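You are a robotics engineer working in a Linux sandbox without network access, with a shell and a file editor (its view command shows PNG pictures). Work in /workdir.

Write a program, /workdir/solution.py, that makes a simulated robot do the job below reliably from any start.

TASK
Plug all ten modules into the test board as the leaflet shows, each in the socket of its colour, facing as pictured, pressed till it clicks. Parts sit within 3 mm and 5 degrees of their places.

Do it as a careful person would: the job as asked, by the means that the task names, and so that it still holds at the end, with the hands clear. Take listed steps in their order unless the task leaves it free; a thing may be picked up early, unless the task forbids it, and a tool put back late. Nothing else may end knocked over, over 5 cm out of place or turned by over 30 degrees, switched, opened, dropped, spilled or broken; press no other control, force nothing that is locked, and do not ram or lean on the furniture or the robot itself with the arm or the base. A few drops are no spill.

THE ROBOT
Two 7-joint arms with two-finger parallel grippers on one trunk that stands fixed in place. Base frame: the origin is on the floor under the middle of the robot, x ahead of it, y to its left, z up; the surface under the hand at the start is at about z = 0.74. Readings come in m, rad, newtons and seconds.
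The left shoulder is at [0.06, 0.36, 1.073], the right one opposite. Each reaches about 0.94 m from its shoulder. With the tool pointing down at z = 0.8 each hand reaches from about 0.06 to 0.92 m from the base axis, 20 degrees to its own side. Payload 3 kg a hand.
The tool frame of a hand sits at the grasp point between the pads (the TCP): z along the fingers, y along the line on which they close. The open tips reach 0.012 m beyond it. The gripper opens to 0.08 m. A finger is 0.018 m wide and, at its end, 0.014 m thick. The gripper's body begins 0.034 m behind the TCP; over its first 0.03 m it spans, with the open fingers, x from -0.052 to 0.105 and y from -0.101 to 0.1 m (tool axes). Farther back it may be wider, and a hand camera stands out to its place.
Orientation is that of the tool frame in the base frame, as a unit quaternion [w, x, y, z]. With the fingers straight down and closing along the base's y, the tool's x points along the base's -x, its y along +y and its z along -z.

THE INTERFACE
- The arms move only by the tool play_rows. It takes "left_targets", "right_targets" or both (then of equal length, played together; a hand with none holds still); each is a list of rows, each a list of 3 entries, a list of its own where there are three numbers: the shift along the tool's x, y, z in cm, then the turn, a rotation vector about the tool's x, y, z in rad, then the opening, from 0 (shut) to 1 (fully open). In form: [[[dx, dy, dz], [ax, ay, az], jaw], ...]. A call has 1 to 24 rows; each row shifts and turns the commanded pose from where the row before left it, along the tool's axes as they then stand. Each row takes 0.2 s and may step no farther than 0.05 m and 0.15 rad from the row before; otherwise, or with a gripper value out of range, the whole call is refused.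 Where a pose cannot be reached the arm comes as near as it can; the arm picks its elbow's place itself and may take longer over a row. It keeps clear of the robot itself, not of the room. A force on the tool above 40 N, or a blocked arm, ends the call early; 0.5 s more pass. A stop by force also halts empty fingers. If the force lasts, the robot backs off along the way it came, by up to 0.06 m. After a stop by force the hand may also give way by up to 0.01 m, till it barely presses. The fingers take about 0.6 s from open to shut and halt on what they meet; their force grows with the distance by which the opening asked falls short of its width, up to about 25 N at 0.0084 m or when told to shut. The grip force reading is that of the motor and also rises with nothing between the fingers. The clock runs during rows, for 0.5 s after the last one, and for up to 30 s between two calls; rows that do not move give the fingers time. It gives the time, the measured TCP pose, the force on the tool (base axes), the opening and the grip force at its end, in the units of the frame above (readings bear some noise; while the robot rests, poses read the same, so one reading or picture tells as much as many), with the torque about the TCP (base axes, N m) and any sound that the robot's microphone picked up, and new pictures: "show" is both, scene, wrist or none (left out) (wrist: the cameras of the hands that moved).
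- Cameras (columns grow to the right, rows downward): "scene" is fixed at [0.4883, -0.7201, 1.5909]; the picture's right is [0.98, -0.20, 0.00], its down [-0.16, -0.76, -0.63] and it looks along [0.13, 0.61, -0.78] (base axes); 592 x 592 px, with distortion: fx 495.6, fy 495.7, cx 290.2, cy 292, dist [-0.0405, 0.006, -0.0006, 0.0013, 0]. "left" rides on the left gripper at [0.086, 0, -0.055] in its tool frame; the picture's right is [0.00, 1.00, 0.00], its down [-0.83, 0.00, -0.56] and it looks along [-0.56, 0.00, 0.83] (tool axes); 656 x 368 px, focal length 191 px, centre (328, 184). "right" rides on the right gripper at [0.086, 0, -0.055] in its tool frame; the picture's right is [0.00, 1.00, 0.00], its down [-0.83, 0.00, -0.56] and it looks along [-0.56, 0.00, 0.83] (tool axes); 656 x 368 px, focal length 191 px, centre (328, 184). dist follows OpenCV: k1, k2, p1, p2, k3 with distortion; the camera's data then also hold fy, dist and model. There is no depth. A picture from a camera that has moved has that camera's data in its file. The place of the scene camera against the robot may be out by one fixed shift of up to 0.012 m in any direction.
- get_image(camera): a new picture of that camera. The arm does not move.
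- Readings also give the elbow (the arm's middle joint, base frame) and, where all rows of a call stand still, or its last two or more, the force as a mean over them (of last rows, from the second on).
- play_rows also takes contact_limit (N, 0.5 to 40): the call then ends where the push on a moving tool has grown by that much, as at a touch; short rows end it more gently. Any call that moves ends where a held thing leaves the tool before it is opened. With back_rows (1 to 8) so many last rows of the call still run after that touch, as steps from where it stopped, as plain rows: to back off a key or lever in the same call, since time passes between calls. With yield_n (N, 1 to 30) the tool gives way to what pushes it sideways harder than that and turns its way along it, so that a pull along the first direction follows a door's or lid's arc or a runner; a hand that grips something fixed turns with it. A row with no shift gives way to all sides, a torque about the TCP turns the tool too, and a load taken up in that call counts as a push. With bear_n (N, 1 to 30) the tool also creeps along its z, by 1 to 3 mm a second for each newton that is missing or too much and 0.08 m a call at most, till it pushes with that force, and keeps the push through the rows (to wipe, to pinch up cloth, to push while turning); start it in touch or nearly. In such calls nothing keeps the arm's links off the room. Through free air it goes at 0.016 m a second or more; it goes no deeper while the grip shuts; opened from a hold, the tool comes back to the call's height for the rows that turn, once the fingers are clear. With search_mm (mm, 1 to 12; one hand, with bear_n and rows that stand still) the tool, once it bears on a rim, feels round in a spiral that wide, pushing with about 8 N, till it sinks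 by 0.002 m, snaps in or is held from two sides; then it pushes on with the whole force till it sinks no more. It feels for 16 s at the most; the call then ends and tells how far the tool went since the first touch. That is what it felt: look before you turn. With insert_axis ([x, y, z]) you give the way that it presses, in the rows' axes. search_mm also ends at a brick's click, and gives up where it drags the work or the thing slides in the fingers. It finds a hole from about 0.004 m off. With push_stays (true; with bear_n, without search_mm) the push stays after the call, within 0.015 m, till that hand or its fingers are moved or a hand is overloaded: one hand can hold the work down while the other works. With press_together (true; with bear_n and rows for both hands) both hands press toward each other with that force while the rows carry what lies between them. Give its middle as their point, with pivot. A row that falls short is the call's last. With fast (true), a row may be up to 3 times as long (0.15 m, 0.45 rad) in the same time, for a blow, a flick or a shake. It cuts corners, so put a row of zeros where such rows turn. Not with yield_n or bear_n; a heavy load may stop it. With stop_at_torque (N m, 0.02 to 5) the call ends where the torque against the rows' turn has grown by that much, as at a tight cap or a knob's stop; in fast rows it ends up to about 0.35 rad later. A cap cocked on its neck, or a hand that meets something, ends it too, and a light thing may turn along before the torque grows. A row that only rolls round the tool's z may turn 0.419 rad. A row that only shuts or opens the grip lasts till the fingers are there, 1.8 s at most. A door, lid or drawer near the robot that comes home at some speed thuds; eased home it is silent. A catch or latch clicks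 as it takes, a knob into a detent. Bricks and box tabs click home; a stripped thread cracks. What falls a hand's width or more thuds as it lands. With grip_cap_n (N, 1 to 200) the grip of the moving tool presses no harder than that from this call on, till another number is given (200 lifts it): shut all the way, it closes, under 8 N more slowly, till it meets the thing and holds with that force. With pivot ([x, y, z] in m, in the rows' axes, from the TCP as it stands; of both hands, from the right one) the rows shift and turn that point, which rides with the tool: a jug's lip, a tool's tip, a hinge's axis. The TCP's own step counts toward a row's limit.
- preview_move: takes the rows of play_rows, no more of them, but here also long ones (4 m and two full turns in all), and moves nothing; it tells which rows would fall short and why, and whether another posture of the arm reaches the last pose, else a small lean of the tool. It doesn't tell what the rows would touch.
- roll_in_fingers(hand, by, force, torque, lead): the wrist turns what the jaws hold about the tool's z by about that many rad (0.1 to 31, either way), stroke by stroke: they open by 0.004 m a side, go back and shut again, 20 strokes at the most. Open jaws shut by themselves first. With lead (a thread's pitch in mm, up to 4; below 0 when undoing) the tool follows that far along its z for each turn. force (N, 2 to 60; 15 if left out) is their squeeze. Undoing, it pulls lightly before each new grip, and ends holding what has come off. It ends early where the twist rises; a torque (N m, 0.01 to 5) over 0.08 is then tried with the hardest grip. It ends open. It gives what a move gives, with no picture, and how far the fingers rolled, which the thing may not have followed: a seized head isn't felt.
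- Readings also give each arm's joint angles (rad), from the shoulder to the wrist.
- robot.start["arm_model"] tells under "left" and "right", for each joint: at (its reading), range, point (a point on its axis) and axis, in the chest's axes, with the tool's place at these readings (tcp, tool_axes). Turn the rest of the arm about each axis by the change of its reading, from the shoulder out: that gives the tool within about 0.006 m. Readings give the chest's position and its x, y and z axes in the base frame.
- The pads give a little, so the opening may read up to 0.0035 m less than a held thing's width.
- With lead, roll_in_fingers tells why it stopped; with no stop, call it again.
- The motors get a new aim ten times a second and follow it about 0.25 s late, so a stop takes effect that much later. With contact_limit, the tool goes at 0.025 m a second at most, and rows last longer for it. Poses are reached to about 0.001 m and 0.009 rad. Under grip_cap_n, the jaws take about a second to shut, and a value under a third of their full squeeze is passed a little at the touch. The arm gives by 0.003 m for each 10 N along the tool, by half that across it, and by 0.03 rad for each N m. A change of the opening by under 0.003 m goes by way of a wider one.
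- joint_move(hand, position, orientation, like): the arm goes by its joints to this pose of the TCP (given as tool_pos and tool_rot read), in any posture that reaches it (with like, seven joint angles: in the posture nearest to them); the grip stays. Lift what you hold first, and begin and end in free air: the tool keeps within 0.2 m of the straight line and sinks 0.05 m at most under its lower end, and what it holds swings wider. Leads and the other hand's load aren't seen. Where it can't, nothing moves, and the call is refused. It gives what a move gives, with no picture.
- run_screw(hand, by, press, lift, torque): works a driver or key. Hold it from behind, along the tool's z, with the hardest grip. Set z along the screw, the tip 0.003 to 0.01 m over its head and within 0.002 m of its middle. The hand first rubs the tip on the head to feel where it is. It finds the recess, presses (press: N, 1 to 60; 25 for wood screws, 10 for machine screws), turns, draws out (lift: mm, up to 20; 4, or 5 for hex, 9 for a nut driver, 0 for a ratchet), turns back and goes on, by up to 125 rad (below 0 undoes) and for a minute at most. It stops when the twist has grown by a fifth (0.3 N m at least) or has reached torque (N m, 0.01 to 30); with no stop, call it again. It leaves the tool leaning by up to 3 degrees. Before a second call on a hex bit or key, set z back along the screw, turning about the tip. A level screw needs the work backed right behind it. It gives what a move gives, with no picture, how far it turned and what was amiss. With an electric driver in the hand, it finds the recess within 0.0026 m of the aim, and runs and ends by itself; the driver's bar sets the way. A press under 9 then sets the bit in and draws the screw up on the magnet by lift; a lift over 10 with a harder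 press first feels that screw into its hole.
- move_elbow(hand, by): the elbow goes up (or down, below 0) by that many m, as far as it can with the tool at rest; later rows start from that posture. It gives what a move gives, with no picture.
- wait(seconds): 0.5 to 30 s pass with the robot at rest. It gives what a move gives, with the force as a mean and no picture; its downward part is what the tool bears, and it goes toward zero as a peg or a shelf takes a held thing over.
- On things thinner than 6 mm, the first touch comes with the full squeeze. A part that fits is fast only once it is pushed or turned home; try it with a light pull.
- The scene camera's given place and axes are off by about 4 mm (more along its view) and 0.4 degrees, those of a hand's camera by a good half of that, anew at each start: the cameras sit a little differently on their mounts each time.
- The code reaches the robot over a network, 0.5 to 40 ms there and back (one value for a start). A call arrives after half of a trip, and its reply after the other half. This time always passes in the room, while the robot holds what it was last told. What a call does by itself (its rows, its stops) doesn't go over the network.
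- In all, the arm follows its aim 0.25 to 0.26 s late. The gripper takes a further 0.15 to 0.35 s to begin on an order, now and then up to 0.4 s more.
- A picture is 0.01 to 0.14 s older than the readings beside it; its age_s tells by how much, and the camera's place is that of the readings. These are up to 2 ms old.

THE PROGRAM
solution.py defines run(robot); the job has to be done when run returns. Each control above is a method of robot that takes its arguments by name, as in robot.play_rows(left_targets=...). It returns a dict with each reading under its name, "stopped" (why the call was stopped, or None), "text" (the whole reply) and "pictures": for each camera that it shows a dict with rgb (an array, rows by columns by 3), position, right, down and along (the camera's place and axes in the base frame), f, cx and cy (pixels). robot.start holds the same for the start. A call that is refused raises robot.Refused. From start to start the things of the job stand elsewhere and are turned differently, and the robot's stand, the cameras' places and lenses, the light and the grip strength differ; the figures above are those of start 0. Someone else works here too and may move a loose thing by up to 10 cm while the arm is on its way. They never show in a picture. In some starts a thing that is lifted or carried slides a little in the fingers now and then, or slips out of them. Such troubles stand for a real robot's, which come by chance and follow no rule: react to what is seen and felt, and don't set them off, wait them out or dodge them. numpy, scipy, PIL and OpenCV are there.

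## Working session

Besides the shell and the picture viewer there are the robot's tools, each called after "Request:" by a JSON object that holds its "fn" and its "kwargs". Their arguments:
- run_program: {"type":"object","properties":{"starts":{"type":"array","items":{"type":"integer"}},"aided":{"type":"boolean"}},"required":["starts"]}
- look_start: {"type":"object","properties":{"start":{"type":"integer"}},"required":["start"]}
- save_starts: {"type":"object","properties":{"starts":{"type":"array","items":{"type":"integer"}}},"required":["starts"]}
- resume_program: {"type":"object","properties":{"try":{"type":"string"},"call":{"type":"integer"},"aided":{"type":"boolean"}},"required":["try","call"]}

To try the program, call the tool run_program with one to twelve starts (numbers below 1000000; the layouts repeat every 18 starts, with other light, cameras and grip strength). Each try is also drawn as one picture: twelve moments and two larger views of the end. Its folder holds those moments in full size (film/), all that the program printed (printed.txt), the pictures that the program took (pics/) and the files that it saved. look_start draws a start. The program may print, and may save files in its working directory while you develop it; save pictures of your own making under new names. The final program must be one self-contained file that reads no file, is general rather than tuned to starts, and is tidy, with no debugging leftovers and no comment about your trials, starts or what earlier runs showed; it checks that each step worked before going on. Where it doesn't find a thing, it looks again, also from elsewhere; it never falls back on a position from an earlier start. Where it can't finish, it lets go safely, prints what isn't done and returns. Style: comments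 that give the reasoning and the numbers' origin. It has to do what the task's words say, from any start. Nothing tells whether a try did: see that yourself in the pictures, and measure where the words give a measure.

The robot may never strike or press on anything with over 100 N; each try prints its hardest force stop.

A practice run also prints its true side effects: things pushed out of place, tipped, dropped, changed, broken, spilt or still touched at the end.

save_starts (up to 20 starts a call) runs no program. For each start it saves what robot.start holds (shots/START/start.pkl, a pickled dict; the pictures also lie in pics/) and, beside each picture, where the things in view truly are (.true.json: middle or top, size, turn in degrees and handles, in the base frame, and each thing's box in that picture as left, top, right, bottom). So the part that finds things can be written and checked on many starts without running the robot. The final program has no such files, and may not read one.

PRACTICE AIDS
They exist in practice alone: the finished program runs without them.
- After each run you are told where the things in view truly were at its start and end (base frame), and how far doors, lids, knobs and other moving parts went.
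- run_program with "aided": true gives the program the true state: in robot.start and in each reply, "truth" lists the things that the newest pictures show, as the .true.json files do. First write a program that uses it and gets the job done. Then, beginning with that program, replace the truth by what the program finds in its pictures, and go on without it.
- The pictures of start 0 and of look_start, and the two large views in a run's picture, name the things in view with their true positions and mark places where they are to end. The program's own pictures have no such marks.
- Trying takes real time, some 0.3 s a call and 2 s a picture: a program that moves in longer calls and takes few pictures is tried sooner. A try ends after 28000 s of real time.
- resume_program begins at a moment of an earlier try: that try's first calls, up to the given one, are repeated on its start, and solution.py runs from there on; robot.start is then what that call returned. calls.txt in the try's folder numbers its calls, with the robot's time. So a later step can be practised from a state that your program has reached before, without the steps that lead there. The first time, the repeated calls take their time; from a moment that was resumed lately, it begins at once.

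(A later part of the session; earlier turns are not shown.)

```bash
cd /workdir; cat src/c_vision*
```

```text
# ------------------------------------------------------------------ pictures
# A colour is taken as a tone: log brightness, log red/green and log blue/green, after the light
# and the camera's cast have been taken out by the mat's colour. Most paints have two looks, lit
# and shaded. Each was measured on pictures of the parts: its share, its middle tone, and its
# spread in brightness, in saturation and in hue.

MAT_RGB = np.array([60, 75, 100])
PAINTS = {
    "mat": [(.9, 4.44, -.18, .25, .13, .055, .018), (.1, 4.0, -.17, .23, .35, .07, .025)],
    "grey": [(.9, 4.5, -.03, .04, .13, .02, .015), (.1, 4.0, -.05, .07, .3, .05, .018)],
    "steel": [(.5, 4.65, -.03, .02, .25, .02, .025), (.5, 4.15, -.11, .01, .28, .05, .09)],
    "green": [(.8, 4.44, -.45, -.27, .17, .18, .025), (.2, 4.1, -.67, -.31, .33, .35, .15)],
    "pocket": [(1, 4.05, -.04, .04, .4, .025, .015)],
    "hole": [(.5, 3.25, -.05, .06, .42, .04, .035), (.5, 3.5, -.3, .1, .5, .55, .55)],
    "pin": [(.4, 4.9, .02, -.08, .28, .03, .018), (.6, 3.85, -.08, .09, .42, .15, .09)],
    "black": [(.5, 3.8, -.01, .04, .34, .04, .02), (.5, 3.3, -.09, .17, .38, .13, .05)],
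    "white": [(.9, 5.1, .01, -.03, .27, .02, .026), (.1, 4.4, -.03, -.02, .33, .05, .05)],
    "stripe": [(1, 4.7, 0, 0, .3, .03, .025)],
    "blue": [(.4, 4.45, -.42, .5, .28, .12, .04), (.6, 3.6, -.64, .75, .32, .23, .12)],
    "teal": [(.7, 4.43, -.98, -.03, .27, .24, .02), (.3, 3.7, -1.1, .08, .26, .29, .1)],
    "metal": [(.3, 5.15, 0, .01, .18, .02, .015), (.7, 4.27, -.1, .15, .26, .11, .026)],
    "beige": [(.6, 4.9, .2, -.21, .2, .04, .016), (.4, 4.55, .16, -.17, .4, .08, .04)],
    "purple": [(.6, 4.44, .47, .77, .27, .17, .035), (.4, 3.75, .44, 1, .28, .3, .14)],
    "gold": [(1, 4.75, .12, -.39, .36, .14, .05)],
    "yellow": [(1, 4.42, .21, -.98, .33, .25, .04)],
    "red": [(1, 4.0, 1.02, -.25, .36, .14, .25)],
}
SURE = 3.0  # no pixel counts for more than this, as log odds
ODD = -1.0  # log likelihood of a colour that belongs to nothing known


def likelihood(tones, paint):
    """Log likelihood of the tones under a paint; heavy-tailed, for print and highlights."""
    looks = []
    for share, *numbers in PAINTS[paint]:
        middle, spreads = np.float32(numbers).reshape(2, 3)
        a, b = unit(middle[1:] + [-0.02, 0.025])  # greys take their tint from the mat
        off = (tones - middle) @ np.float32([[1, 0, 0], [0, a, b], [0, b, -a]] / spreads)
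        looks.append(np.log(share / spreads.prod()) - 4 * np.log1p(np.einsum("...i,...i", off, off) / 5))
    return np.max(looks, 0)


def white_balance(views):
    """Gains that give the mat, which fills most of these views, its standard colour."""
    logs = np.log(np.reshape([view.rgb[:200:4, ::4] for view in views], (-1, 3)) + 1.0)
    tints = logs - logs.mean(1, keepdims=True)
    mat = np.linalg.norm(tints - np.median(tints, 0), axis=1) < 0.1
    return MAT_RGB / np.exp(np.median(logs[mat].mean(1)) + np.median(tints[mat], 0))


def sample(image, uv, method=cv2.INTER_LINEAR):
    """The image's values at the pixels uv; zero outside."""
    shape = uv.shape[:-1] + image.shape[2:]
    if not uv.size:
        return np.zeros(shape)
    return cv2.remap(image, np.float32(uv).reshape(len(uv), -1, 2), None, method).reshape(shape)


def blurred(image, sigma):
    return cv2.GaussianBlur(image, (0, 0), sigma)


def round_brush(radius):
    return np.uint8(np.hypot(*np.ogrid[-radius:radius + 1, -radius:radius + 1]) < radius + 0.3)


def grown(mask, pixels):
    return cv2.dilate(mask.astype(np.uint8), round_brush(pixels)) > 0


class View:
    """A picture of a hand's camera. Its pose follows that hand's calibration."""

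    def __init__(self, hand, picture):
        self.hand, self.rgb, self.focal = hand, picture["rgb"], picture["f"]
        self.centre = np.float32([picture["cx"], picture["cy"]]) - 0.5
        axes = np.stack([picture[name] for name in ("right", "down", "along")], 1)
        self.told = pose(picture["position"], Rotation.from_matrix(axes).as_matrix())
        self.width = round(float(hand.read("gripper_width")) / MM)

    @property
    def pose(self):
        return pose(self.hand.offset) @ self.told @ self.hand.mount

    @property
    def tool(self):
        return pose(self.hand.offset) @ self.told @ inverse(LENS)

    @property
    def eye(self):
        return self.pose[:3, 3]

    def pixels(self, local):
        """Pixels of points in the camera's frame; those behind it land far outside."""
        return self.focal * local[..., :2] / np.maximum(local[..., 2:], 1 * MM) + self.centre

    def project(self, points):
        return self.pixels(carry(inverse(self.pose), points))

    def stencil(self, solids, T):
        """The pixels that these solids cover at the pose T."""
        mask = np.zeros(self.rgb.shape[:2], np.uint8)
        to_camera = inverse(self.pose) @ T
        for solid in solids:
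            local = carry(to_camera, solid.corners)
            front = local[:, 2] > 5 * MM
            a, b = local[front, None], local[~front]  # what lies behind the lens is cut off
            cuts = a + (b - a) * (5 * MM - a[..., 2:]) / (b - a)[..., 2:]
            if front.any():
                uv = self.pixels(np.vstack([local[front], cuts.reshape(-1, 3)]))
                cv2.fillConvexPoly(mask, cv2.convexHull(np.int32(uv * 16)), 1, shift=4)
        return mask > 0


class Sight:
    """A view read against what is known: fixtures lie behind, other things blank out pixels.

    Both are given as pairs of shape and pose.
    """

    def __init__(self, view, fixtures=(), others=(), margin=7):
        self.view, self.fixtures = view, fixtures
        self.image = blurred(view.rgb.astype(np.float32), 0.5)
        fingers = hand_shape(view.width, view.width).solids[3:]
        blank = grown(view.stencil(fingers, view.tool), margin)
        blank[322:] = blank[:2] = blank[:, :2] = blank[:, -2:] = True  # the gripper's body, the rim
        for shape, T in others:
            blank |= grown(view.stencil(shape.solids, T), 2)
        self.shown = np.float32(~blank)
        self.likelihood = functools.lru_cache(None)(functools.partial(likelihood, self.tones))

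    def tones(self):
        # Mat, holders and board are about equally bright, so a wide median tells the light.
        image = self.image * np.float32(self.view.hand.balance)
        light = cv2.medianBlur(np.uint8(np.clip(image[::4, ::4].mean(2), 30, 200)), 27)
        light = cv2.resize(blurred(np.float32(light), 3), image.shape[1::-1])
        logs = np.log(image * (float(MAT_RGB.mean()) / light[..., None]) + 8)
        return logs @ np.float32([[1 / 3, 1, 0], [1 / 3, -1, -1], [1 / 3, 0, 1]])

    def backdrop(self):
        """How likely each pixel is if it shows the mat or the fixture that lies there."""
        best = self.likelihood("mat")
        for shape, T in self.fixtures:
            for paint in dict.fromkeys(solid.paint for solid in shape.solids):
                mask = self.view.stencil([s for s in shape.solids if s.paint == paint], T)
                if mask.any():
                    best = np.where(grown(mask, 2), np.maximum(best, self.likelihood(paint)), best)
                    if paint in ("grey", "steel", "green"):  # a plate hides what lies under it
                        best = np.where(grown(~mask, 2), best, self.likelihood(paint))
        return best

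    def odds(self, *paints):
        """Log odds, for each pixel, that it shows one of these paints and not the backdrop."""
        best = np.max([self.likelihood(paint) for paint in paints], 0)
        return np.clip(best - np.maximum(self.backdrop, ODD), -SURE, SURE) * self.shown

    def grain(self):
        """How sharp an edge each pixel lies on (0 to 1), as cosine and sine of twice its angle."""
        gx, gy = (cv2.Sobel(self.tones, -1, *d, scale=1 / 8) for d in ((1, 0), (0, 1)))
        xx, xy, yy = ((a * b).sum(-1) for a, b in ((gx, gx), (gx, gy), (gy, gy)))
        return np.stack([yy - xx, -2 * xy], -1) * (self.shown / (xx + yy + 0.08 ** 2))[..., None]


# --------------------------------------------------------------- edge fitting

def edge_offsets(sight, shape, T, reach):
    """Looks for a picture edge within reach (pixels) across each visible edge point.

    Gives the points' indices, their normals in the picture, the offsets and their weights.
    """
    view = sight.view
    index = shape.outline((inverse(T) @ view.pose)[:3, 3])
    index = index[sample(sight.shown, view.project(carry(T, shape.points[index]))) > 0.99]
    points = carry(T, shape.points[index])
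    uv = view.project(points)
    along = unit(view.project(points + 0.1 * MM * shape.tangents[index] @ T[:3, :3].T) - uv)
    across = along[:, ::-1] * [1, -1]
    steps = np.arange(-reach - 1, reach + 1.01, 0.5)
    lines = uv[:, None] + across[:, None] * steps[:, None]
    profile = np.mean([sample(sight.image, lines + a * along[:, None], cv2.INTER_CUBIC)
                       for a in (-1, 0, 1)], 0)
    slope = np.linalg.norm(profile[:, 2:] - profile[:, :-2], axis=2)
    before, here, after, steps = slope[:, :-2], slope[:, 1:-1], slope[:, 2:], steps[2:-2]
    peaks = here * (here > before) * (here >= after)
    k = np.argmax(peaks * np.exp(-0.5 * (steps / (0.6 * reach)) ** 2), 1)
    before, here, after = (a[np.arange(len(k)), k] for a in (before, peaks, after))
    offset = steps[k] + 0.25 * (before - after) / np.minimum(before - 2 * here + after, -1e-6)
    contrast = here / (profile.mean((1, 2)) + 30)
    return index, across, np.where(here > 0, offset, 0), contrast ** 2 / (contrast ** 2 + 0.15 ** 2)


FLAT, FREE = (1, 1, 0, 0, 0, 1), (1, 1, 1, 1, 1, 1)  # shifts along and turns about x, y, z


def fit_edges(sights, shape, T, freedom, reaches=(3, 2, 1.5), hands=()):
    """Moves T till the shape's edges lie on those in the pictures (robust Gauss-Newton).

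    With hands, their cameras' mounts and their offsets are fitted too.
    """
    prior = np.r_[np.repeat([10 * MM, 0.2], 3) * freedom,
                  np.tile(np.repeat([3 * MM, 0.01, 0.4 * MM], 3), len(hands))]
    for reach in reaches:
        rows = []
        for sight in sights:
            view = sight.view
            index, across, offset, weight = edge_offsets(sight, shape, T, reach)
            to_camera = inverse(view.pose) @ T
            local = carry(to_camera, shape.points[index])
            depth = local[:, 2:]
            pull = np.c_[across, -(across * local[:, :2] / depth).sum(1)] * view.focal / depth
            own = pull @ to_camera[:3, :3]
            camera = -np.c_[pull, np.cross(local, pull), pull @ view.pose[:3, :3].T]
            rows.append(np.hstack([own, np.cross(shape.points[index], own)]
                                  + [camera * (hand is view.hand) for hand in hands]
                                  + [np.c_[offset, weight]]))
        rows = np.vstack(rows)
        A, offset, weight = rows[:, :-2] * prior, rows[:, -2], rows[:, -1]
        x = np.zeros(len(prior))
        for _ in range(6):
            w = weight / (1 + ((offset - A @ x) / (reach / 4)) ** 2)
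            x = np.linalg.solve(A.T @ (A * w[:, None]) + np.eye(len(x)), A.T @ (w * offset))
        x = (x * prior).reshape(-1, 3)
        T = T @ pose(x[0], turn(x[1]))
        for hand, (shift, twist, offset) in zip(hands, x[2:].reshape(-1, 3, 3)):
            hand.mount, hand.offset = hand.mount @ pose(shift, turn(twist)), hand.offset + offset
    return T


def edge_support(sights, shape, T):
    """From 0 to 1, how well the pictures show the shape's edges at this pose."""
    _, _, offset, weight = map(np.concatenate, zip(*(edge_offsets(s, shape, T, 2) for s in sights)))
    return (weight * np.exp(-0.5 * (offset / 0.6) ** 2)).sum() / (len(weight) + 1)


# ------------------------------------------------------- finding the fixtures

CELL = 4 * MM
GRID = np.stack(np.meshgrid(np.arange(0.2, 1.1, CELL), np.arange(-0.72, 0.72, CELL), [TABLE],
                            indexing="ij"), -1)[:, :, 0]


def from_above(sights, images, height):
    """The sights' images laid on the grid at that height and averaged; near views count most."""
    points, total, weights = GRID + height * Z, 0, 0.05
    for sight, image in zip(sights, images):
        uv = sight.view.project(points)
        nearness = (0.25 / np.linalg.norm(points - sight.view.eye, axis=-1)) ** 3
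        weight = sample(sight.shown, uv) * nearness
        total, weights = total + sample(image, uv) * weight, weights + weight
    return np.float32(total / weights)


def in_rectangle(points, T, xs, ys):
    """Whether points lie over a rectangle that is given in mm in the frame T."""
    x, y, _ = np.moveaxis(carry(inverse(T), points), -1, 0) / MM
    return (xs[0] < x) & (x < xs[1]) & (ys[0] < y) & (y < ys[1])


def covered(shape, T):
    """The grid's cells under a shape that stands on the table."""
    return in_rectangle(GRID, T, *np.stack([shape.corners.min(0), shape.corners.max(0)], 1)[:2] / MM)


def best_placing(scores, pattern, yaws):
    """The pose on the table at which a pattern of weighted rectangles gathers the most score."""
    steps = np.arange(-70, 71) * CELL
    cells = np.stack(np.meshgrid(steps, steps, [0], indexing="ij"), -1)[:, :, 0]
    found = []
    for yaw in yaws:
        R = turn(yaw * Z)
        kernel = sum(weight * in_rectangle(cells, pose(rotation=R), xs, ys) for weight, xs, ys in pattern)
        sums = cv2.filter2D(scores, -1, np.float32(kernel), borderType=cv2.BORDER_CONSTANT)
        found.append((sums.max(), pose(GRID.reshape(-1, 3)[sums.argmax()], R)))
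    return max(found, key=lambda pair: pair[0])[1]


def find_plate(sights, scores, shape, solid):
    """The pose of a flat shape, from a map of the paint of one of its solids."""
    w, d = solid.corners.max(0)[:2] / MM
    pattern = [(2, (-w, w), (-d, d)), (-1, (-w - 12, w + 12), (-d - 12, d + 12))]
    rough = best_placing(scores, pattern, np.arange(0, 180, 3) * DEG)
    quarters = range(4) if abs(w - d) < 5 else (0, 2)
    fits = [fit_edges(sights, shape, rough @ pose(rotation=turn(Z * k * np.pi / 2)), FLAT, (6, 4, 3, 2))
            for k in quarters]
    return max(fits, key=lambda T: edge_support(sights, shape, T))


def find_leaflet(sights):
    """The leaflet's pose, by its lower edge: paper behind it, mat before it and to its sides."""
    paper = from_above(sights, [np.clip(ODD + 5 - s.backdrop, -SURE, SURE) for s in sights], 0)
    pattern = [(2, (-215, 215), (0, 24)), (-1, (-255, 255), (-24, 24))]
    rough = best_placing(paper, pattern, np.arange(-130, -50, 1.5) * DEG)
    return fit_edges(sights, LEAFLET, rough, FLAT, (8, 6, 4, 3, 2))


def find_mat(sights):
    """The grid's cells within the mat's outline."""
    blue = from_above(sights, [s.likelihood("mat") - ODD - 4 for s in sights], 0) > 0.5
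    labels, _ = ndimage.label(ndimage.binary_opening(blue, iterations=3))
    cells = np.argwhere(labels == 1 + np.bincount(labels.ravel(), minlength=2)[1:].argmax())
    mask = np.zeros(blue.shape, np.uint8)
    return cv2.fillConvexPoly(mask, cv2.convexHull(np.int32(cells[:, ::-1])), 1) > 0


# -------------------------------------------------------- finding the modules

SIDES = spread(400)  # a module's looks are tabled for these directions, 10 degrees apart
CUBE = Rotation.create_group("O").as_matrix()  # a boxy thing is easily mistaken by these turns
DICE = np.random.default_rng(0)


def appearance(kind, eye, count):
    """What an eye sees of a module: surface points with their paints and the area that they
    stand for (mm2), then edge points with their tangents and the length that they stand for."""
    shape = kind.shape
    along = unit(kind.middle - eye)
    right = unit(np.cross(along, np.eye(3)[abs(along).argmin()]))
    axes = np.array([right, np.cross(along, right)])
    flat = (shape.corners - eye) @ axes.T / ((shape.corners - eye) @ along)[:, None]
    even = np.outer(np.arange(3 * count), (0.75488, 0.56984)) % 1  # fills a square evenly
    rays = along + (flat.min(0) + even * np.ptp(flat, axis=0)) @ axes
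    entries = shape.entries(eye[None], rays)
    hits = np.nonzero(np.isfinite(entries.min(1)))[0]
    area = len(hits) / len(rays) * np.prod(np.ptp(flat, axis=0) * np.linalg.norm(kind.middle - eye) / MM)
    hits, rim = np.resize(hits, count), shape.outline(eye)
    edges = rim[np.linspace(0, len(rim) - 1, count).astype(int)]
    paints = np.array([kind.paints.index(solid.paint) for solid in shape.solids])
    return [np.float32(a) for a in (eye + rays[hits] * entries[hits].min(1)[:, None],
                                    paints[entries[hits].argmin(1)], area,
                                    shape.points[edges], shape.tangents[edges], len(rim))]


@functools.lru_cache(None)
def appearances(kind):
    rows = [appearance(kind, kind.middle + 0.145 * side, 100) for side in SIDES]
    return [np.array(column) for column in zip(*rows)]


class Matcher:
    """Scores poses of one kind of module against some sights.

    A pose earns the log odds of the paints over the area that it covers, and a bonus for each
    stretch of its edges that lies on an edge in the picture.
    """

    def __init__(self, kind, sights):
        self.kind, self.sights = kind, sights
        self.odds = [np.vstack([sight.odds(paint) for paint in kind.paints]) for sight in sights]
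        self.soften(0.5)

    def soften(self, pixels):
        self.maps = [(blurred(odds, pixels), blurred(sight.grain, pixels))
                     for odds, sight in zip(self.odds, self.sights)]

    def terms(self, T, exact=False):
        """For each sight and pose: colour score, edge score and the area covered."""
        terms = []
        for sight, (odds, grain) in zip(self.sights, self.maps):
            to_camera = np.float32(inverse(sight.view.pose) @ T)
            eyes = -np.einsum("ni,nij->nj", to_camera[:, :3, 3], to_camera[:, :3, :3])
            if exact:
                looks = map(np.array, zip(*(appearance(self.kind, eye, 1000) for eye in eyes)))
            else:
                side = ((eyes - self.kind.middle) @ SIDES.T).argmax(1)
                looks = (column[side] for column in appearances(self.kind))
            faces, paints, area, edges, tangents, length = looks
            uv = sight.view.pixels(carry(to_camera, faces))
            uv[..., 1] = np.clip(uv[..., 1], 0, len(grain) - 1) + paints * len(grain)
            local = carry(to_camera, edges)
            tangents = tangents @ np.swapaxes(to_camera[:, :3, :3], 1, 2)
            du, dv = (tangents[..., k] * local[..., 2] - local[..., k] * tangents[..., 2] for k in (0, 1))
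            seen = sample(grain, sight.view.pixels(local))
            fit = (seen[..., 0] * (du * du - dv * dv) + seen[..., 1] * 2 * du * dv) / (du * du + dv * dv + 1e-12)
            terms.append([area * sample(odds, uv).mean(1), 4 * length * fit.mean(1), area])
        return np.array(terms)

    def score(self, T, exact=False):
        sunk = np.maximum(TABLE - 2 * MM - carry(T, self.kind.hull)[..., 2].min(-1), 0)
        return self.terms(T, exact)[:, :2].sum(1).mean(0) - 50 * sunk / MM

    def about(self, shift, rotation):
        """A move of the module that turns it about its middle."""
        return pose(self.kind.middle + shift - rotation @ self.kind.middle, rotation)

    def climb(self, T, steps, freedom=FREE):
        """Improves each pose by trying random moves and taking the mean of the best ones."""
        for step in steps:
            moves = DICE.normal(size=(len(T), 10, 6)) * step * np.repeat([MM, 0.07], 3) * freedom
            moves = np.concatenate([moves, -moves], 1)
            tries = T[:, None] @ self.about(moves[..., :3], turn(moves[..., 3:].reshape(-1, 3)).reshape(-1, 20, 3, 3))
            best = np.argsort(self.score(tries.reshape(-1, 4, 4)).reshape(-1, 20), axis=1)[:, -4:]
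            move = np.take_along_axis(moves, best[..., None], 1).mean(1)
            T = T @ self.about(move[:, :3], turn(move[:, 3:]))
        return T

    def best(self, T, count):
        """The best of these poses, leaving out those that are much like a better one."""
        T, kept = T[np.argsort(-self.score(T))], []
        while len(T) and len(kept) < count:
            kept.append(T[0])
            T = T[apart(self.kind, T, T[0]) > 4 * MM]
        return np.array(kept)

    def guesses(self, near):
        """Rough poses: standing at every place about near, and lying anyhow at the likeliest."""
        steps = np.arange(-24, 25, 4) * MM
        heights = TABLE + self.kind.middle[2] + np.array([-8, 0, 6, 16]) * MM
        points = np.stack(np.meshgrid(steps + near[0], steps + near[1], heights), -1).reshape(-1, 3)
        votes = 0
        for sight in self.sights:
            size = 7 * MM * sight.view.focal / np.linalg.norm(sight.view.eye - near)
            votes += sample(blurred(sight.odds(*self.kind.paints), size), sight.view.project(points))
        points = points[np.argsort(-votes)]
        yaws = turn(np.outer(np.arange(16) * np.pi / 8, Z))
        turns = np.concatenate([(yaws[:4, None] @ CUBE).reshape(-1, 3, 3),
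                                Rotation.random(200, DICE).as_matrix()])
        return np.concatenate([pose(places[:, None] - R @ self.kind.middle, R).reshape(-1, 4, 4)
                               for places, R in ((points[:200], yaws), (points[:60:5], turns))])

    def search(self, near):
        """The module's likeliest pose near a place, whichever way it lies."""
        self.soften(2.0)
        T = self.best(self.climb(self.best(self.guesses(near), 40), (3, 3, 2.5, 2, 1.5, 1.5)), 2)
        self.soften(1.2)
        T = (T[:, None] @ self.about(0, CUBE)).reshape(-1, 4, 4)
        T = self.climb(T, (2.5, 2, 2, 1.5, 1.5, 1, 1))
        self.soften(0.5)
        T = self.best(self.climb(self.best(T, 10), (1, 1, 0.7, 0.7, 0.5, 0.5)), 4)
        T = np.array([fit_edges(self.sights, self.kind.shape, one, FREE, (2, 1.5)) for one in T])
        return T[self.score(T, True).argmax()]

    def follow(self, T, freedom):
        """The pose close to T that fits best."""
        self.soften(1.2)
        T = self.climb(np.repeat(T[None], 6, 0), (2, 2, 2, 1.5, 1.5, 1, 1), freedom)
        self.soften(0.5)
        T = self.best(self.climb(T, (1, 0.7, 0.5), freedom), 1)[0]
        return fit_edges(self.sights, self.kind.shape, T, freedom, (2, 1.5))

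    def colours(self, T):
        """For each sight, the mean log odds of the paints: over 1 if it is there, else under -1."""
        colour, _, area = self.terms(T[None], True)[..., 0].T
        return colour / area

    def believes(self, T):
        """Whether the module is really there. True ones score over 850 with a support over 0.4."""
        return (self.score(T[None], True)[0] > 600 and self.colours(T).min() > -0.5
                and edge_support(self.sights, self.kind.shape, T) > 0.3)

    def confirms(self, T):
        """Whether the sights show the module at this pose, to within about 2 mm."""
        seen = fit_edges(self.sights, self.kind.shape, T, FREE)
        middles = carry(np.array([T, seen]), self.kind.middle[None])[:, 0]
        off = max(np.linalg.norm(np.diff(sight.view.project(middles), axis=0)) for sight in self.sights)
        return off < 3 and self.colours(seen).mean() > 0 and edge_support(self.sights, self.kind.shape, seen) > 0.25

    def dot_contrast(self, T):
        """How much the beige module's dot stands out from the white patch at its place."""
        steps = np.arange(-6, 6.1, 0.5)
        x, y = (a.ravel() for a in np.meshgrid(steps, steps))
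        patch = carry(T, np.stack([x, y, np.full_like(x, 22.1)], 1) * MM)
        shading = np.stack([x ** 0, x, y, x * x, x * y, y * y], 1)
        total = 0
        for sight in self.sights:
            uv = sight.view.project(patch)
            if unit(sight.view.eye - patch[0]) @ T[:3, 2] > 0.4 and sample(sight.shown, uv).min() > 0.99:
                grey = np.log(sample(sight.image, uv).mean(1) + 8)
                rest = grey - shading @ np.linalg.lstsq(shading, grey)[0]
                total += (rest[np.hypot(x, y + 2.6) < 1.5] ** 2).sum()
        return total

    def facing(self, T):
        """T, turned about the module's own z as fits best, and whether that is beyond doubt."""
        T = T @ pose(rotation=turn(np.outer(np.arange(4) * np.pi / 2, Z)))
        if self.kind.name == "beige":
            scores = np.array([self.dot_contrast(one) for one in T])
            return T[scores.argmax()], scores.max() > 3 * np.sort(scores)[-2] + 0.01
        T = np.array([fit_edges(self.sights, self.kind.shape, one, FREE, (2, 1.5)) for one in T])
        scores = self.score(T, True)
        return T[scores.argmax()], scores.max() > np.sort(scores)[-2] + 70


def apart(kind, A, B):
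    """How far a module's corners lie apart between two poses, at the most."""
    return np.linalg.norm(carry(A, kind.hull) - carry(B, kind.hull), axis=-1).max(-1)


def unexplained(sights, paints, region):
    """Places on the table, strongest first, where these paints show with nothing known there."""
    evidence = [np.clip(sight.odds(*paints), -0.3, None) for sight in sights]
    votes = np.max([blurred(from_above(sights, evidence, height * MM), 1.5) for height in (10, 25)], 0)
    peaks = (votes == ndimage.maximum_filter(votes, 11)) & (votes > 0.35) & region
    return GRID[peaks][np.argsort(-votes[peaks])] + 18 * MM * Z
```

```bash
cd /workdir; cat src/d_hand*; cat src/e_plan* | head -200
```

```text
# ---------------------------------------------------------------------- arms

DOWN = np.diag([-1.0, 1.0, -1.0])  # the tool pointing down, its camera on the robot's side
OPEN = 80  # mm
TOUCH = 3.0  # N; well over the force reading's noise, and too little to harm anything


class Setback(Exception):
    """A step did not go as planned; look again and plan anew."""


def attitude(yaw, lean=(0, 0, 0)):
    return turn(lean) @ turn(np.multiply.outer(yaw, Z)) @ DOWN


def lean_angle(T):
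    return np.arccos(np.clip(-T[..., 2, 2], -1, 1))


def angle_between(A, B):
    """The angle of the turn that leads from one pose to the other."""
    return np.arccos(np.clip(((A[..., :3, :3] * B[..., :3, :3]).sum((-1, -2)) - 1) / 2, -1, 1))


def near_angle(angle, to):
    return (angle - to + np.pi) % (2 * np.pi) - np.pi + to


def square_to(v, axis):
    """The direction of what is left of v square to the axis."""
    return unit(v - axis * (v * axis).sum(-1, keepdims=True))


def raised(T, by):
    return pose(T[..., :3, 3] + np.multiply.outer(by, Z), T[..., :3, :3])


def glide(stations):
    """Poses through stations (place, lean, yaw), easing at each, within the limits of a row."""
    steps = [stations[0]]
    for a, b in zip(stations, stations[1:]):
        d = b - a
        rows = max(np.linalg.norm(d[:3]) / 0.04, (np.linalg.norm(d[3:6]) + abs(d[6])) / 0.14)
        t = np.linspace(0, 1, 1 + int(np.ceil(1.5 * rows)))[1:]  # easing peaks at 1.5 times the mean
        steps += list(a + np.outer(t * t * (3 - 2 * t), d))
    steps = np.array(steps)
    return pose(steps[:, :3], attitude(steps[:, 6], steps[:, 3:6]))


class Hand:
    """One arm with its gripper and camera."""

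    def __init__(self, robot, side):
        self.robot, self.side, self.reply = robot, side, robot.start
        self.sign = 1 if side == "left" else -1
        model = robot.start["arm_model"][side]
        self.shoulder = np.add(robot.start["chest position"], model["point"][0])
        self.mid_roll = np.mean(model["range"][6])
        self.home = pose((0.40, 0.42 * self.sign, 1.04), DOWN)
        # Calibration: how the camera really sits, the readings' offset, the colour gains.
        self.mount, self.offset, self.balance = np.eye(4), np.zeros(3), np.ones(3)
        self.opening = OPEN
        self.load = None  # the module that it holds
        self.grip = None  # the tool's pose in that module's frame

    def read(self, name):
        return np.array(self.reply[f"{self.side}_{name}"])

    @property
    def pose(self):
        rotation = Rotation.from_quat(np.roll(self.read("tool_rot"), -1))
        return pose(self.read("tool_pos") + self.offset, rotation.as_matrix())

    def look(self):
        return View(self, self.robot.get_image(camera=self.side)["pictures"][self.side])

    def wrist(self, T):
        """The wrist's place at these poses, and about how the last joint would stand.

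        From the arm model: the wrist lies 207 mm up the tool and 88 mm to the shoulder's side.
        """
        x, z = T[..., :3, 0], T[..., :3, 2]
        top = T[..., :3, 3] - 0.207 * z
        side = square_to(self.shoulder - top, z)
        roll = self.sign * np.arctan2((np.cross(x, side) * z).sum(-1), (x * side).sum(-1))
        return top + 0.088 * side, near_angle(roll, self.mid_roll)

    def strain(self, T):
        """Zero for easy poses, about one at the arm's limits, infinite beyond them.

        The arm spans 719 mm to the wrist, and its last joint turns 2.86 rad either way. The
        wrist turns over where the tool comes into line with the arm.
        """
        wrist, roll = self.wrist(T)
        spare = 0.719 - np.linalg.norm(wrist - self.shoulder, axis=-1)
        twist = abs(roll - self.mid_roll)
        bend = np.arccos((unit(T[..., :3, 3] - self.shoulder) * T[..., :3, 2]).sum(-1))
        upright = np.cross(T[..., :3, 3] - self.shoulder, Z)
        turned_over = (np.cross(T[..., :3, 3] - wrist, T[..., :3, 2]) * unit(upright)).sum(-1) > -0.02
        strain = (np.clip(1 - spare / 0.04, 0, None) + np.clip((twist - 2.0) / 0.6, 0, None)
                  + np.clip(abs(bend - 1.1) - 0.5, 0, None) * 2)
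        beyond = (spare < 0) | (twist > 2.8) | turned_over | (self.sign * T[..., 1, 3] < -0.22)
        return np.where(beyond, np.inf, strain)

    def station(self, T, roll=None):
        """A pose as place, lean and yaw, with the yaw wound the way that the wrist can turn."""
        lean = unit(np.cross(-Z, T[:3, 2])) * lean_angle(T)
        flat = turn(-lean) @ T[:3, :3] @ DOWN
        wrist, likely = self.wrist(T)
        x, y, _ = wrist - self.shoulder
        wound = np.arctan2(y, x) + self.sign * (likely if roll is None else roll)
        return np.r_[T[:3, 3], lean, near_angle(np.arctan2(flat[1, 0], flat[0, 0]), wound)]

    def here(self):
        return self.station(self.pose, self.read("joint angles")[6])

    def rows(self, poses):
        poses = np.array([self.pose, *poses])
        return [[(step[:3, 3] * 100).tolist(), turn_vector(step[:3, :3]).tolist(), self.opening / OPEN]
                for step in inverse(poses[:-1]) @ poses[1:]]

    def can_follow(self, *paths):
        """Asks the robot whether the arm can follow these paths, one after the other."""
        poses = [T for path in paths
                 for T in path[np.linspace(0, len(path) - 1, 1 + 24 // len(paths))[1:].astype(int)]]
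        try:
            reply = self.robot.preview_move(**{self.side + "_targets": self.rows(poses)})
        except self.robot.Refused:
            return False
        return "every row is in reach" in reply["text"]

    def play(self, poses=(), rest=3, **options):
        """Runs through the poses, then rests for some rows. Tells why it stopped, if it did."""
        rows = self.rows(poses) + [[[0, 0, 0], [0, 0, 0], self.opening / OPEN]] * rest
        for first in range(0, len(rows), 24):
            self.reply = self.robot.play_rows(**{self.side + "_targets": rows[first:first + 24]}, **options)
            if self.load and self.read("gripper_width") < 4 * MM:
                raise Setback(f"the {self.load.kind.name} module has left the fingers")
            if self.reply["stopped"]:
                return self.reply["stopped"]
        return None

    def set_opening(self, mm):
        self.opening = mm
        self.play()

    def feel_to(self, goal, limit=TOUCH):
        """Goes slowly and straight to the goal. Tells whether it got there without a touch."""
        start, end = self.here(), self.station(goal)
        end[6] = near_angle(end[6], start[6])
        return not self.play(glide([start, end]), contact_limit=limit)

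    def settle(self, goal):
        """As feel_to. The arm stops up to 2 mm beside its aim; further moves take that out."""
        for _ in range(4):
            off = np.linalg.norm(self.pose[:3, 3] - goal[:3, 3])
            if off < 0.6 * MM and angle_between(self.pose, goal) < 0.45 * DEG:
                break
            if not self.feel_to(goal):
                return False
        return np.linalg.norm(self.pose[:3, 3] - goal[:3, 3]) < 2 * MM

    def straighten(self):
        """At home, unwinds a shoulder that has turned over; left so, it runs into its limits."""
        if abs(self.read("joint angles")[2]) > 0.4:
            with contextlib.suppress(self.robot.Refused):
                self.reply = self.robot.joint_move(hand=self.side, position=self.home[:3, 3].tolist(),
                                                   orientation=[0, 0, 1, 0], like=[0, 0, 0, 2.4, 0, 0.8, 0])


# ------------------------------------------------------------------ clearance

ORIGIN = GRID[0, 0] * (1, 1, 0)  # of the height maps; they cover the grid in cells of 1 mm
CRUISE = 70 * MM  # over the table; plugged modules stand 53 mm high
WRIST = 60 * MM * spread(400)[200:]  # the underside of the wrist's housing


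def stamp(heights, shape, T):
    """Raises a height map to the shape's top."""
    corners = (carry(T, shape.corners) - ORIGIN)[:, :2] / MM
    (i0, j0), (i1, j1) = np.clip([corners.min(0), corners.max(0) + 1], 0, heights.shape).astype(int)
    cells = np.stack(np.meshgrid(np.arange(i0, i1), np.arange(j0, j1), [0], indexing="ij"), -1)
    starts = carry(inverse(T), ORIGIN + cells.reshape(-1, 3) * MM + (TABLE + 1) * Z)
    tops = 1 - shape.entries(starts, -T[2:3, :3]).min(1).reshape(cells.shape[:2])
    heights[i0:i1, j0:j1] = np.maximum(heights[i0:i1, j0:j1], tops)


def surface_points(solids, step):
    """Points about a step apart all over the solids, with their corners."""
    points = []
    for triangle in np.concatenate([solid.triangles for solid in solids]):
        n = int(2 * np.linalg.norm(np.ptp(triangle, axis=0)) / step) + 1
        points += list(np.array([(i, j, n - i - j) for i in range(n + 1) for j in range(n + 1 - i)]) @ triangle / n)
    _, kept = np.unique(np.round(np.array(points) / step), axis=0, return_index=True)
    return np.vstack([solid.corners for solid in solids] + [np.array(points)[kept]])


@functools.lru_cache(None)
def finger_points(inner, outer):
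    return surface_points(hand_shape(inner, outer).solids[3:], 4 * MM)


BODY_POINTS = surface_points(hand_shape(OPEN, OPEN).solids[:3], 11 * MM)


def headroom(heights, P, points):
    """How far the points, at each of the poses P, stay above a height map."""
    parts = []
    for part in np.array_split(np.float32(P), 1 + len(P) // 1000):
        world = carry(part, np.float32(points))
        under = sample(heights, (world - np.float32(ORIGIN))[..., 1::-1] * 1000, cv2.INTER_NEAREST)
        parts.append((world[..., 2] - TABLE - under).min(-1))
    return np.concatenate(parts)


class Relief:
    """The heights of everything on the table, widened by what the poses may be off.

    A hand that is clear of a height map can also come and go straight up and down.
    """

    def __init__(self, ground, things=()):
        heights = ground.copy()
        for shape, T in things:
            stamp(heights, shape, T)
        self.tight, self.roomy = (cv2.dilate(heights, round_brush(mm)) for mm in (2, 7))

    def squeeze(self, hand, P, inner, outer):
        """A cost for how closely the hand passes things at these poses; infinite if it touches."""
        fingers = finger_points(inner, outer)
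        cost, tips = np.full(len(P), np.inf), headroom(self.tight, P, fingers)
        free = tips > 0.3 * MM
        P = P[free]
        body = np.minimum(headroom(self.roomy, P, BODY_POINTS),
                          headroom(self.roomy, pose(hand.wrist(P)[0]), WRIST))
        cost[free] = (np.clip(1 - tips[free] / (3 * MM), 0, None) + np.clip(1 - body / (10 * MM), 0, None)
                      + 0.6 * (headroom(self.roomy, P, fingers) < 0) + np.where(body > 0.5 * MM, 0, np.inf))
        return cost


def aloft(hand, P, height=CRUISE):
    """The poses, raised where the hand or its load would hang lower than that over the table."""
    corners = hand_shape(0, OPEN).corners
    if hand.load:
        corners = np.vstack([corners, carry(inverse(hand.grip), hand.load.kind.hull)])
    return raised(P, np.maximum(TABLE + height - carry(P, corners)[..., 2].min(-1), 0))


def route(hand, relief, start, goal):
    """A path from a station to above the goal at a safe height, or None.

    Where the leaflet is in the way of a turning hand, or the arm is too short for it, the hand
    comes back toward the robot to turn.
    """
    ends = [start, hand.station(goal)]
    for height, pull in itertools.product((CRUISE, CRUISE + 0.04), (0, 0.06, 0.12, 0.2)):
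        a, b = (np.r_[aloft(hand, glide([end])[0], height)[:3, 3], end[3:]] for end in ends)
        via = [end - np.r_[unit((end[:3] - hand.shoulder) * (1, 1, 0)) * pull, 0, 0, 0, 0] for end in (a, b)]
        across = aloft(hand, glide([a, *via, b]), height)
        spare = 0.719 - np.linalg.norm(hand.wrist(across)[0] - hand.shoulder, axis=-1)
        if spare[1:].min(initial=1) > 0 and np.isfinite(relief.squeeze(hand, across[1:], 0, OPEN)).all():
            return np.concatenate([glide([start, a]), across[1:]])
    return None


def cheapest(cost, P, count=5):
    """Indices of the cheapest poses, leaving out those that are turned much like an earlier one."""
    cost = cost.copy()
    for _ in range(count):
        if np.isfinite(cost).any():
            k = cost.argmin()
            yield k
            cost[angle_between(P, P[k]) < 14 * DEG] = np.inf


def shortlist(cost, count):
    """Indices of at most so many of the lowest finite costs."""
    return np.argsort(cost)[:min(count, np.isfinite(cost).sum())]


# ------------------------------------------------------------------ the bench

class Module:
    """A module that has been found; sure tells whether its facing is beyond doubt."""

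    def __init__(self, kind, T, sure):
        self.kind, self.pose, self.sure = kind, T, sure
        self.socket = None  # once it is plugged
        self.judged = False  # whether it has been decided if it must be moved early
        self.moved = False  # whether the robot has put it where it is

    @property
    def middle(self):
        return carry(self.pose, self.kind.middle[None])[0]


class Bench:
    """What is known of the things on the table."""

    def __init__(self):
        self.board = self.leaflet = self.region = None
        self.fixtures, self.modules = [], []
        self.ground = np.zeros(np.multiply(GRID.shape[:2], round(CELL / MM)), np.float32)

    def seat(self, socket):
        """The pose of a module that is plugged into this socket."""
        return self.board @ pose((socket[0] * MM, socket[1] * MM, SEAT))

    def loose(self, kind=None):
        return [m for m in self.modules if m.socket is None and kind in (None, m.kind)]

    def plugged(self):
        return [m for m in self.modules if m.socket]

    def vacant(self, kind):
        return [s for s in kind.sockets if all(m.socket != s for m in self.modules)]

    def missing(self):
        return [kind for kind in KINDS if len(self.loose(kind)) < len(self.vacant(kind))]

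    def relief(self, without=None, filled=()):
        """The relief without one module, and with more sockets (kind, socket) taken as filled."""
        return Relief(self.ground, [(m.kind.shape, m.pose) for m in self.modules if m is not without]
                      + [(kind.shape, self.seat(socket)) for kind, socket in filled])

    def sight(self, view, place=None, without=None, margin=7):
        """A view read for what is at a place: known modules before it hide it, the rest are backdrop."""
        reach = np.inf if place is None else np.linalg.norm(place - view.eye)
        before, behind = [(LEAFLET, self.leaflet)], list(self.fixtures)
        for module in self.modules:
            if module is not without:
                near = np.linalg.norm(module.middle - view.eye) < reach
                (before if near else behind).append((module.kind.shape, module.pose))
        return Sight(view, behind, before, margin)

    def shows(self, views):
        """Whether the fixtures are where these views show them. Right fits get 0.4 to 0.7."""
        sights = [Sight(view) for view in views]
        return bool(self.fixtures) and all(edge_support(sights, *fixture) > 0.25 for fixture in self.fixtures)

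    def find_fixtures(self, views):
        """Finds the mat, the leaflet, the board and the holders in the views of a survey."""
        sights = [Sight(view) for view in views]
        mat, self.leaflet = find_mat(sights), find_leaflet(sights)
        free = mat & ~in_rectangle(GRID, self.leaflet, (-400, 400), (0, 400))
        green = [np.clip(s.odds("green") - np.maximum(s.odds("grey"), 0), 0, None) for s in sights]
        self.board = find_plate(sights, from_above(sights, green, 16 * MM) * free, BOARD, BOARD.solids[1])
        for module in self.plugged():
            module.pose = self.seat(module.socket)
        self.fixtures = [(BOARD, self.board)]
        grey = from_above(sights, [s.odds("grey") for s in sights], 6 * MM)
        for holder in HOLDERS:
            free &= ~covered(*self.fixtures[-1])
            self.fixtures.append((holder, find_plate(sights, np.where(free, grey, -1), holder, holder.solids[0])))
        self.map_out(sights, mat)

    def calibrate(self, views, hands):
        """Fits the cameras' mounts and the hands' offsets so that all views agree on the board."""
        fit_edges([Sight(view) for view in views], BOARD, self.board, FLAT,
                  (8, 6, 5, 4, 3, 3, 2, 2, 1.5, 1.5), hands)

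    def map_out(self, sights, mat):
        """Maps the heights of all but the modules, and the region where modules can lie.

        Anything broad that is not known, like the stock bin, counts as 100 mm high, and all
        beside and behind the mat as a wall.
        """
        known = np.any([covered(*thing) for thing in self.fixtures + [(LEAFLET, self.leaflet)]], 0)
```

```bash
cd /workdir; cat src/e_plan* | tail -n +201
```

```text
        strange = from_above(sights, [ODD + 4 - s.likelihood("mat") for s in sights], 0) > 0
        clutter = ndimage.binary_opening(strange & ~grown(known, 12), round_brush(10))
        heights = np.where(mat, 0.1 * clutter, 0.5) * (GRID[..., 0] > 0.36)
        self.region = ~grown(~mat | clutter, 10) & ~covered(LEAFLET, self.leaflet)
        self.ground = cv2.resize(np.float32(heights), self.ground.shape[::-1], interpolation=cv2.INTER_NEAREST)
        stamp(self.ground, LEAFLET, self.leaflet @ pose((0, -10 * MM, 0)))  # its pose is the least sure
        for shape, T in self.fixtures:
            stamp(self.ground, shape, T)

    def rest(self, kind, T):
        """The pose, put exactly upright if it nearly is and the module leans on nothing."""
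        tilt = np.arccos(np.clip(T[2, 2], -1, 1))
        upright = T @ pose(kind.middle) @ pose(rotation=turn(unit(np.cross(Z, T[2, :3])) * tilt)) @ pose(-kind.middle)
        levels = TABLE + np.array([0, 6, 16]) * MM  # the mat, a plate, the board or a pocket's rim
        gaps = levels - upright[2, 3]
        if tilt > 8 * DEG or abs(gaps).min() > 2 * MM:
            return T
        upright = raised(upright, gaps[abs(gaps).argmin()])
        body = kind.shape.points[kind.shape.points[:, 2] > 8.9 * MM]
        return upright if tilt < 3 * DEG or headroom(self.relief().tight, upright[None], body) > 0 else T


# ------------------------------------------------------------------- planning

Plan = collections.namedtuple("Plan", "cost hand module grip opening socket")

PAD = np.array([(x, 0, z) for x in range(-8, 9, 2) for z in range(-5, 12, 2)]) * MM  # 4 mm2 each
MOST_LEAN = 66 * DEG  # beyond this the wrist comes too near the table
RELEASE = 6  # mm by which the fingers open to let go
# How a module may be put down, and at what cost: upright, or on a side on the way to that.
STANCES = [(0, np.eye(3))] + [(8, turn(s * axis * np.pi / 2)) for s in (-1, 1) for axis in (X, Y)]


def held_width(kind, grip):
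    """The width in mm that the fingers close on."""
    return round(2 * float(abs(grip[:3, 1]) @ kind.body[1]) / MM)


@functools.lru_cache(None)
def grips(kind, axis):
    """The ways to hold a module across its x or y (0, 1): tool poses in the module's frame,
    the pads' area of contact in mm2, and how far its middle lies beside the pin's axis."""
    beside, height, pitch = (a.ravel() for a in np.meshgrid(
        np.arange(-24, 25, 2) * MM, np.arange(8, 45, 2) * MM, np.arange(-180, 180, 5) * DEG))
    G = pose(np.stack([beside, 0 * beside, height], 1), DOWN @ turn(np.outer(pitch, Y)))
    x, _, z = np.moveaxis(carry(np.float32(G), np.float32(PAD)), -1, 0)
    touch = (abs(x) < kind.body[1, 1 - axis]) & (kind.body[0, 2] < z) & (z < kind.body[1, 2])
    area = 4 * touch.sum(1)
    offset = abs((x * touch).sum(1)) * 4 / np.maximum(area, 1)
    G, area, offset = (a[area >= 40] for a in (G, area, offset))
    G = np.concatenate([pose(rotation=turn(Z * np.pi * (half + (1 - axis) / 2))) @ G for half in (0, 1)])
    fits = carry(inverse(G), kind.hull)[..., 2].min(1) > -31 * MM  # the palm is 34 mm up
    return G[fits], np.tile(area, 2)[fits], np.tile(offset, 2)[fits]


def stood(kind, R):
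    """The module's pose when it rests on the table in this rotation, its middle over the origin."""
    return pose(-(R @ kind.middle) * (1, 1, 0) + (TABLE - (kind.hull @ R[2]).min()) * Z, R)


def stance_costs(kind, G):
    """For each stance and grip, the cost of putting the module down so on the open mat.

    The last stance is the last resort: anyhow, with the tool straight down.
    """
    corners, costs = hand_shape(0, OPEN).corners, []
    for cost, R in STANCES:
        P = stood(kind, R) @ G
        room = (P[:, 2, :3] @ corners.T).min(1) + P[:, 2, 3] - TABLE
        cost = cost + (lean_angle(P) / (50 * DEG)) ** 2 + np.clip(1 - room / (6 * MM), 0, None)
        costs.append(np.where((room > 1 * MM) & (lean_angle(P) < MOST_LEAN), cost, np.inf))
    return np.array(costs + [np.full(len(G), 16)])


class Planner:
    """Chooses where to look from, how to grip and where to put down, by adding up costs."""

    def __init__(self, bench, hands):
        self.bench, self.hands = bench, hands
        self.failed = []  # tool poses at which a grip went wrong

    def pick_costs(self, hand, relief, module, G, cost):
        """Adds the cost of picking the module up to each grip's, and gives the openings (mm).

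        The fingers pass 8 mm to each side of the module, or 4 mm where there is no room.
        """
        P, width = module.pose @ G, held_width(module.kind, G[0])
        cost = cost + hand.strain(P) + (lean_angle(P) / (40 * DEG)) ** 2
        for T in self.failed:
            cost += 2 * ((angle_between(P, T) < 20 * DEG) & (np.linalg.norm(P[:, :3, 3] - T[:3, 3], axis=1) < 0.01))
        corners = hand_shape(width, width + 8).corners
        cost[headroom(relief.tight, P, corners) < 0] = np.inf
        best, squeeze = shortlist(cost, 1500), np.full((2, len(G)), np.inf)
        squeeze[0, best] = relief.squeeze(hand, P[best], width, width + 16)
        squeeze[1, best] = relief.squeeze(hand, P[best], width, width + 8) + 0.3
        return cost + squeeze.min(0), width + 16 - 8 * squeeze.argmin(0)

    def plug_plans(self, module, sockets, filled=()):
        """Ways to take the module straight into one of the sockets, once others are filled.

        To bear the push, the pads must hold it well, right over its pin and nearly from above.
        """
        kind, relief, plans = module.kind, self.bench.relief(module), []
        later = self.bench.relief(module, filled) if filled else relief
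        over = np.array([raised(self.bench.seat(socket), RIM - SEAT + 1 * MM) for socket in sockets])
        sockets = list(itertools.compress(sockets, headroom(relief.tight, over, kind.shape.points) > 0))
        for hand, axis in itertools.product(self.hands, (0, 1)):
            G, area, offset = grips(kind, axis)
            firm = (area >= 110) & (offset < 2.5 * MM) & (lean_angle(G) < 31 * DEG)
            G, width = G[firm], held_width(kind, G[0])
            cost = 150 / area[firm] + 0.2 * offset[firm] / MM + (lean_angle(G) / (20 * DEG)) ** 2
            cost, opening = self.pick_costs(hand, later, module, G, cost)
            for socket in sockets:
                P = self.bench.seat(socket) @ G
                total = cost + hand.strain(P) + 0.05 * abs(hand.wrist(P)[1] - hand.wrist(module.pose @ G)[1])
                best = np.isfinite(total)
                # The module may slide 2 mm up between the pads under the push.
                total[best] += relief.squeeze(hand, raised(P[best], -2 * MM), width, width + RELEASE)
                plans += [Plan(total[k], hand, module, G[k], opening[k], socket) for k in cheapest(total, P, 3)]
        return plans

    def move_plans(self, module):
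        """Ways to take the module to the open mat, upright if that can be done in one go."""
        relief, plans = self.bench.relief(module), []
        for axis in (0, 1):
            G, area, offset = grips(module.kind, axis)
            cost = 150 / area + 0.03 * offset / MM + stance_costs(module.kind, G).min(0)
            usable = lean_angle(module.pose @ G) < MOST_LEAN
            G, cost = G[usable], cost[usable]
            for hand in self.hands if len(G) else ():
                total, opening = self.pick_costs(hand, relief, module, G, cost)
                plans += [Plan(total[k], hand, module, G[k], opening[k], None) for k in cheapest(total, G)]
        return plans

    def berths(self, hand):
        """Poses at which to put down what the hand holds, best first.

        They lie well away from other things, near the middle that both hands reach, and turned
        like the board, so that the wrist can follow from there to the socket.
        """
        kind, relief = hand.load.kind, self.bench.relief()
        stances = [R for _, R in STANCES] + [DOWN @ hand.grip[:3, :3].T]
        stance = stood(kind, stances[stance_costs(kind, hand.grip[None]).argmin()])
        stance = aloft(hand, stance @ hand.grip, 0) @ inverse(hand.grip)
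        room = cv2.distanceTransform(np.uint8(relief.tight < 1 * MM), cv2.DIST_L2, 5)[::4, ::4] * MM
        usable = (self.bench.region & (room > 45 * MM) & (GRID[..., 0] > 0.38))[::5, ::5]
        spots, room = GRID[::5, ::5][usable] * (1, 1, 0), room[::5, ::5][usable]
        yaws = np.arange(-180, 180, 15) * DEG
        T = pose(spots[:, None], turn(np.outer(yaws, Z)) @ self.bench.board[:3, :3]) @ stance
        cost = (4 * np.linalg.norm(spots - (0.52, 0, 0), axis=1) + np.clip(1 - room / 0.08, 0, None))[:, None]
        T, cost = T.reshape(-1, 4, 4), (cost + 0.15 * abs(yaws)).ravel()
        cost += hand.strain(T @ hand.grip)
        width = round(float(hand.read("gripper_width")) / MM)
        best = shortlist(cost, 3000)
        T, cost = T[best], cost[best] + relief.squeeze(hand, raised(T[best], 1 * MM) @ hand.grip, width, width + 16)
        return [T[k] for k in cheapest(cost, T, 8)]

    def viewpoints(self, hand, relief, target, views, distance):
        """Tool poses, best first, that show the target from other sides than the views do."""
        leans = [(0, 0, 0)] + [(lean * np.cos(a), lean * np.sin(a), 0)
                               for lean in (20 * DEG, 40 * DEG) for a in np.arange(8) * np.pi / 4]
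        R = np.concatenate([attitude(np.arange(24) * 15 * DEG, lean) for lean in leans])
        sides = np.array([(np.sin(z) * np.cos(a), np.sin(z) * np.sin(a), np.cos(z))
                          for z in np.radians([25, 40, 52]) for a in np.arange(12) * 30 * DEG])
        seen = -sides @ (R @ LENS[:3, :3])  # the target's direction in the camera's frame
        row = seen[..., 1] / seen[..., 2]
        i, j = np.nonzero((seen[..., 2] > 0.7) & (-0.65 < row) & (row < 0.12))  # above the fingers
        R, sides, centred = R[i], sides[j], seen[i, j, 2]
        P = pose(target + sides * distance - R @ LENS[:3, 3], R)
        back = (aloft(hand, P)[:, 2, 3] - P[:, 2, 3]) / sides[:, 2]
        P[:, :3, 3] += sides * back[:, None]
        rays = pose(target, np.eye(3) * sides[:, None])
        hidden = headroom(relief.tight, rays, np.outer(np.arange(30, 150, 4) * MM, (1, 1, 1))) < 0
        cost = (hand.strain(P) + 0.15 * abs(hand.wrist(P)[1] - hand.read("joint angles")[6]) + 0.6 * lean_angle(P)
                + 1 - centred + 10 * back + abs(sides[:, 2] - 0.77) + 1.5 * hidden)
        for view in views:
            cost += 2 * np.clip(sides @ unit(view.eye - target), 0, 1) ** 3
        best = shortlist(cost, 600)
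        P, cost = P[best], cost[best] + 2 * relief.squeeze(hand, raised(P[best], -10 * MM), 0, OPEN)
        return [P[k] for k in cheapest(cost, P, 8)]
```

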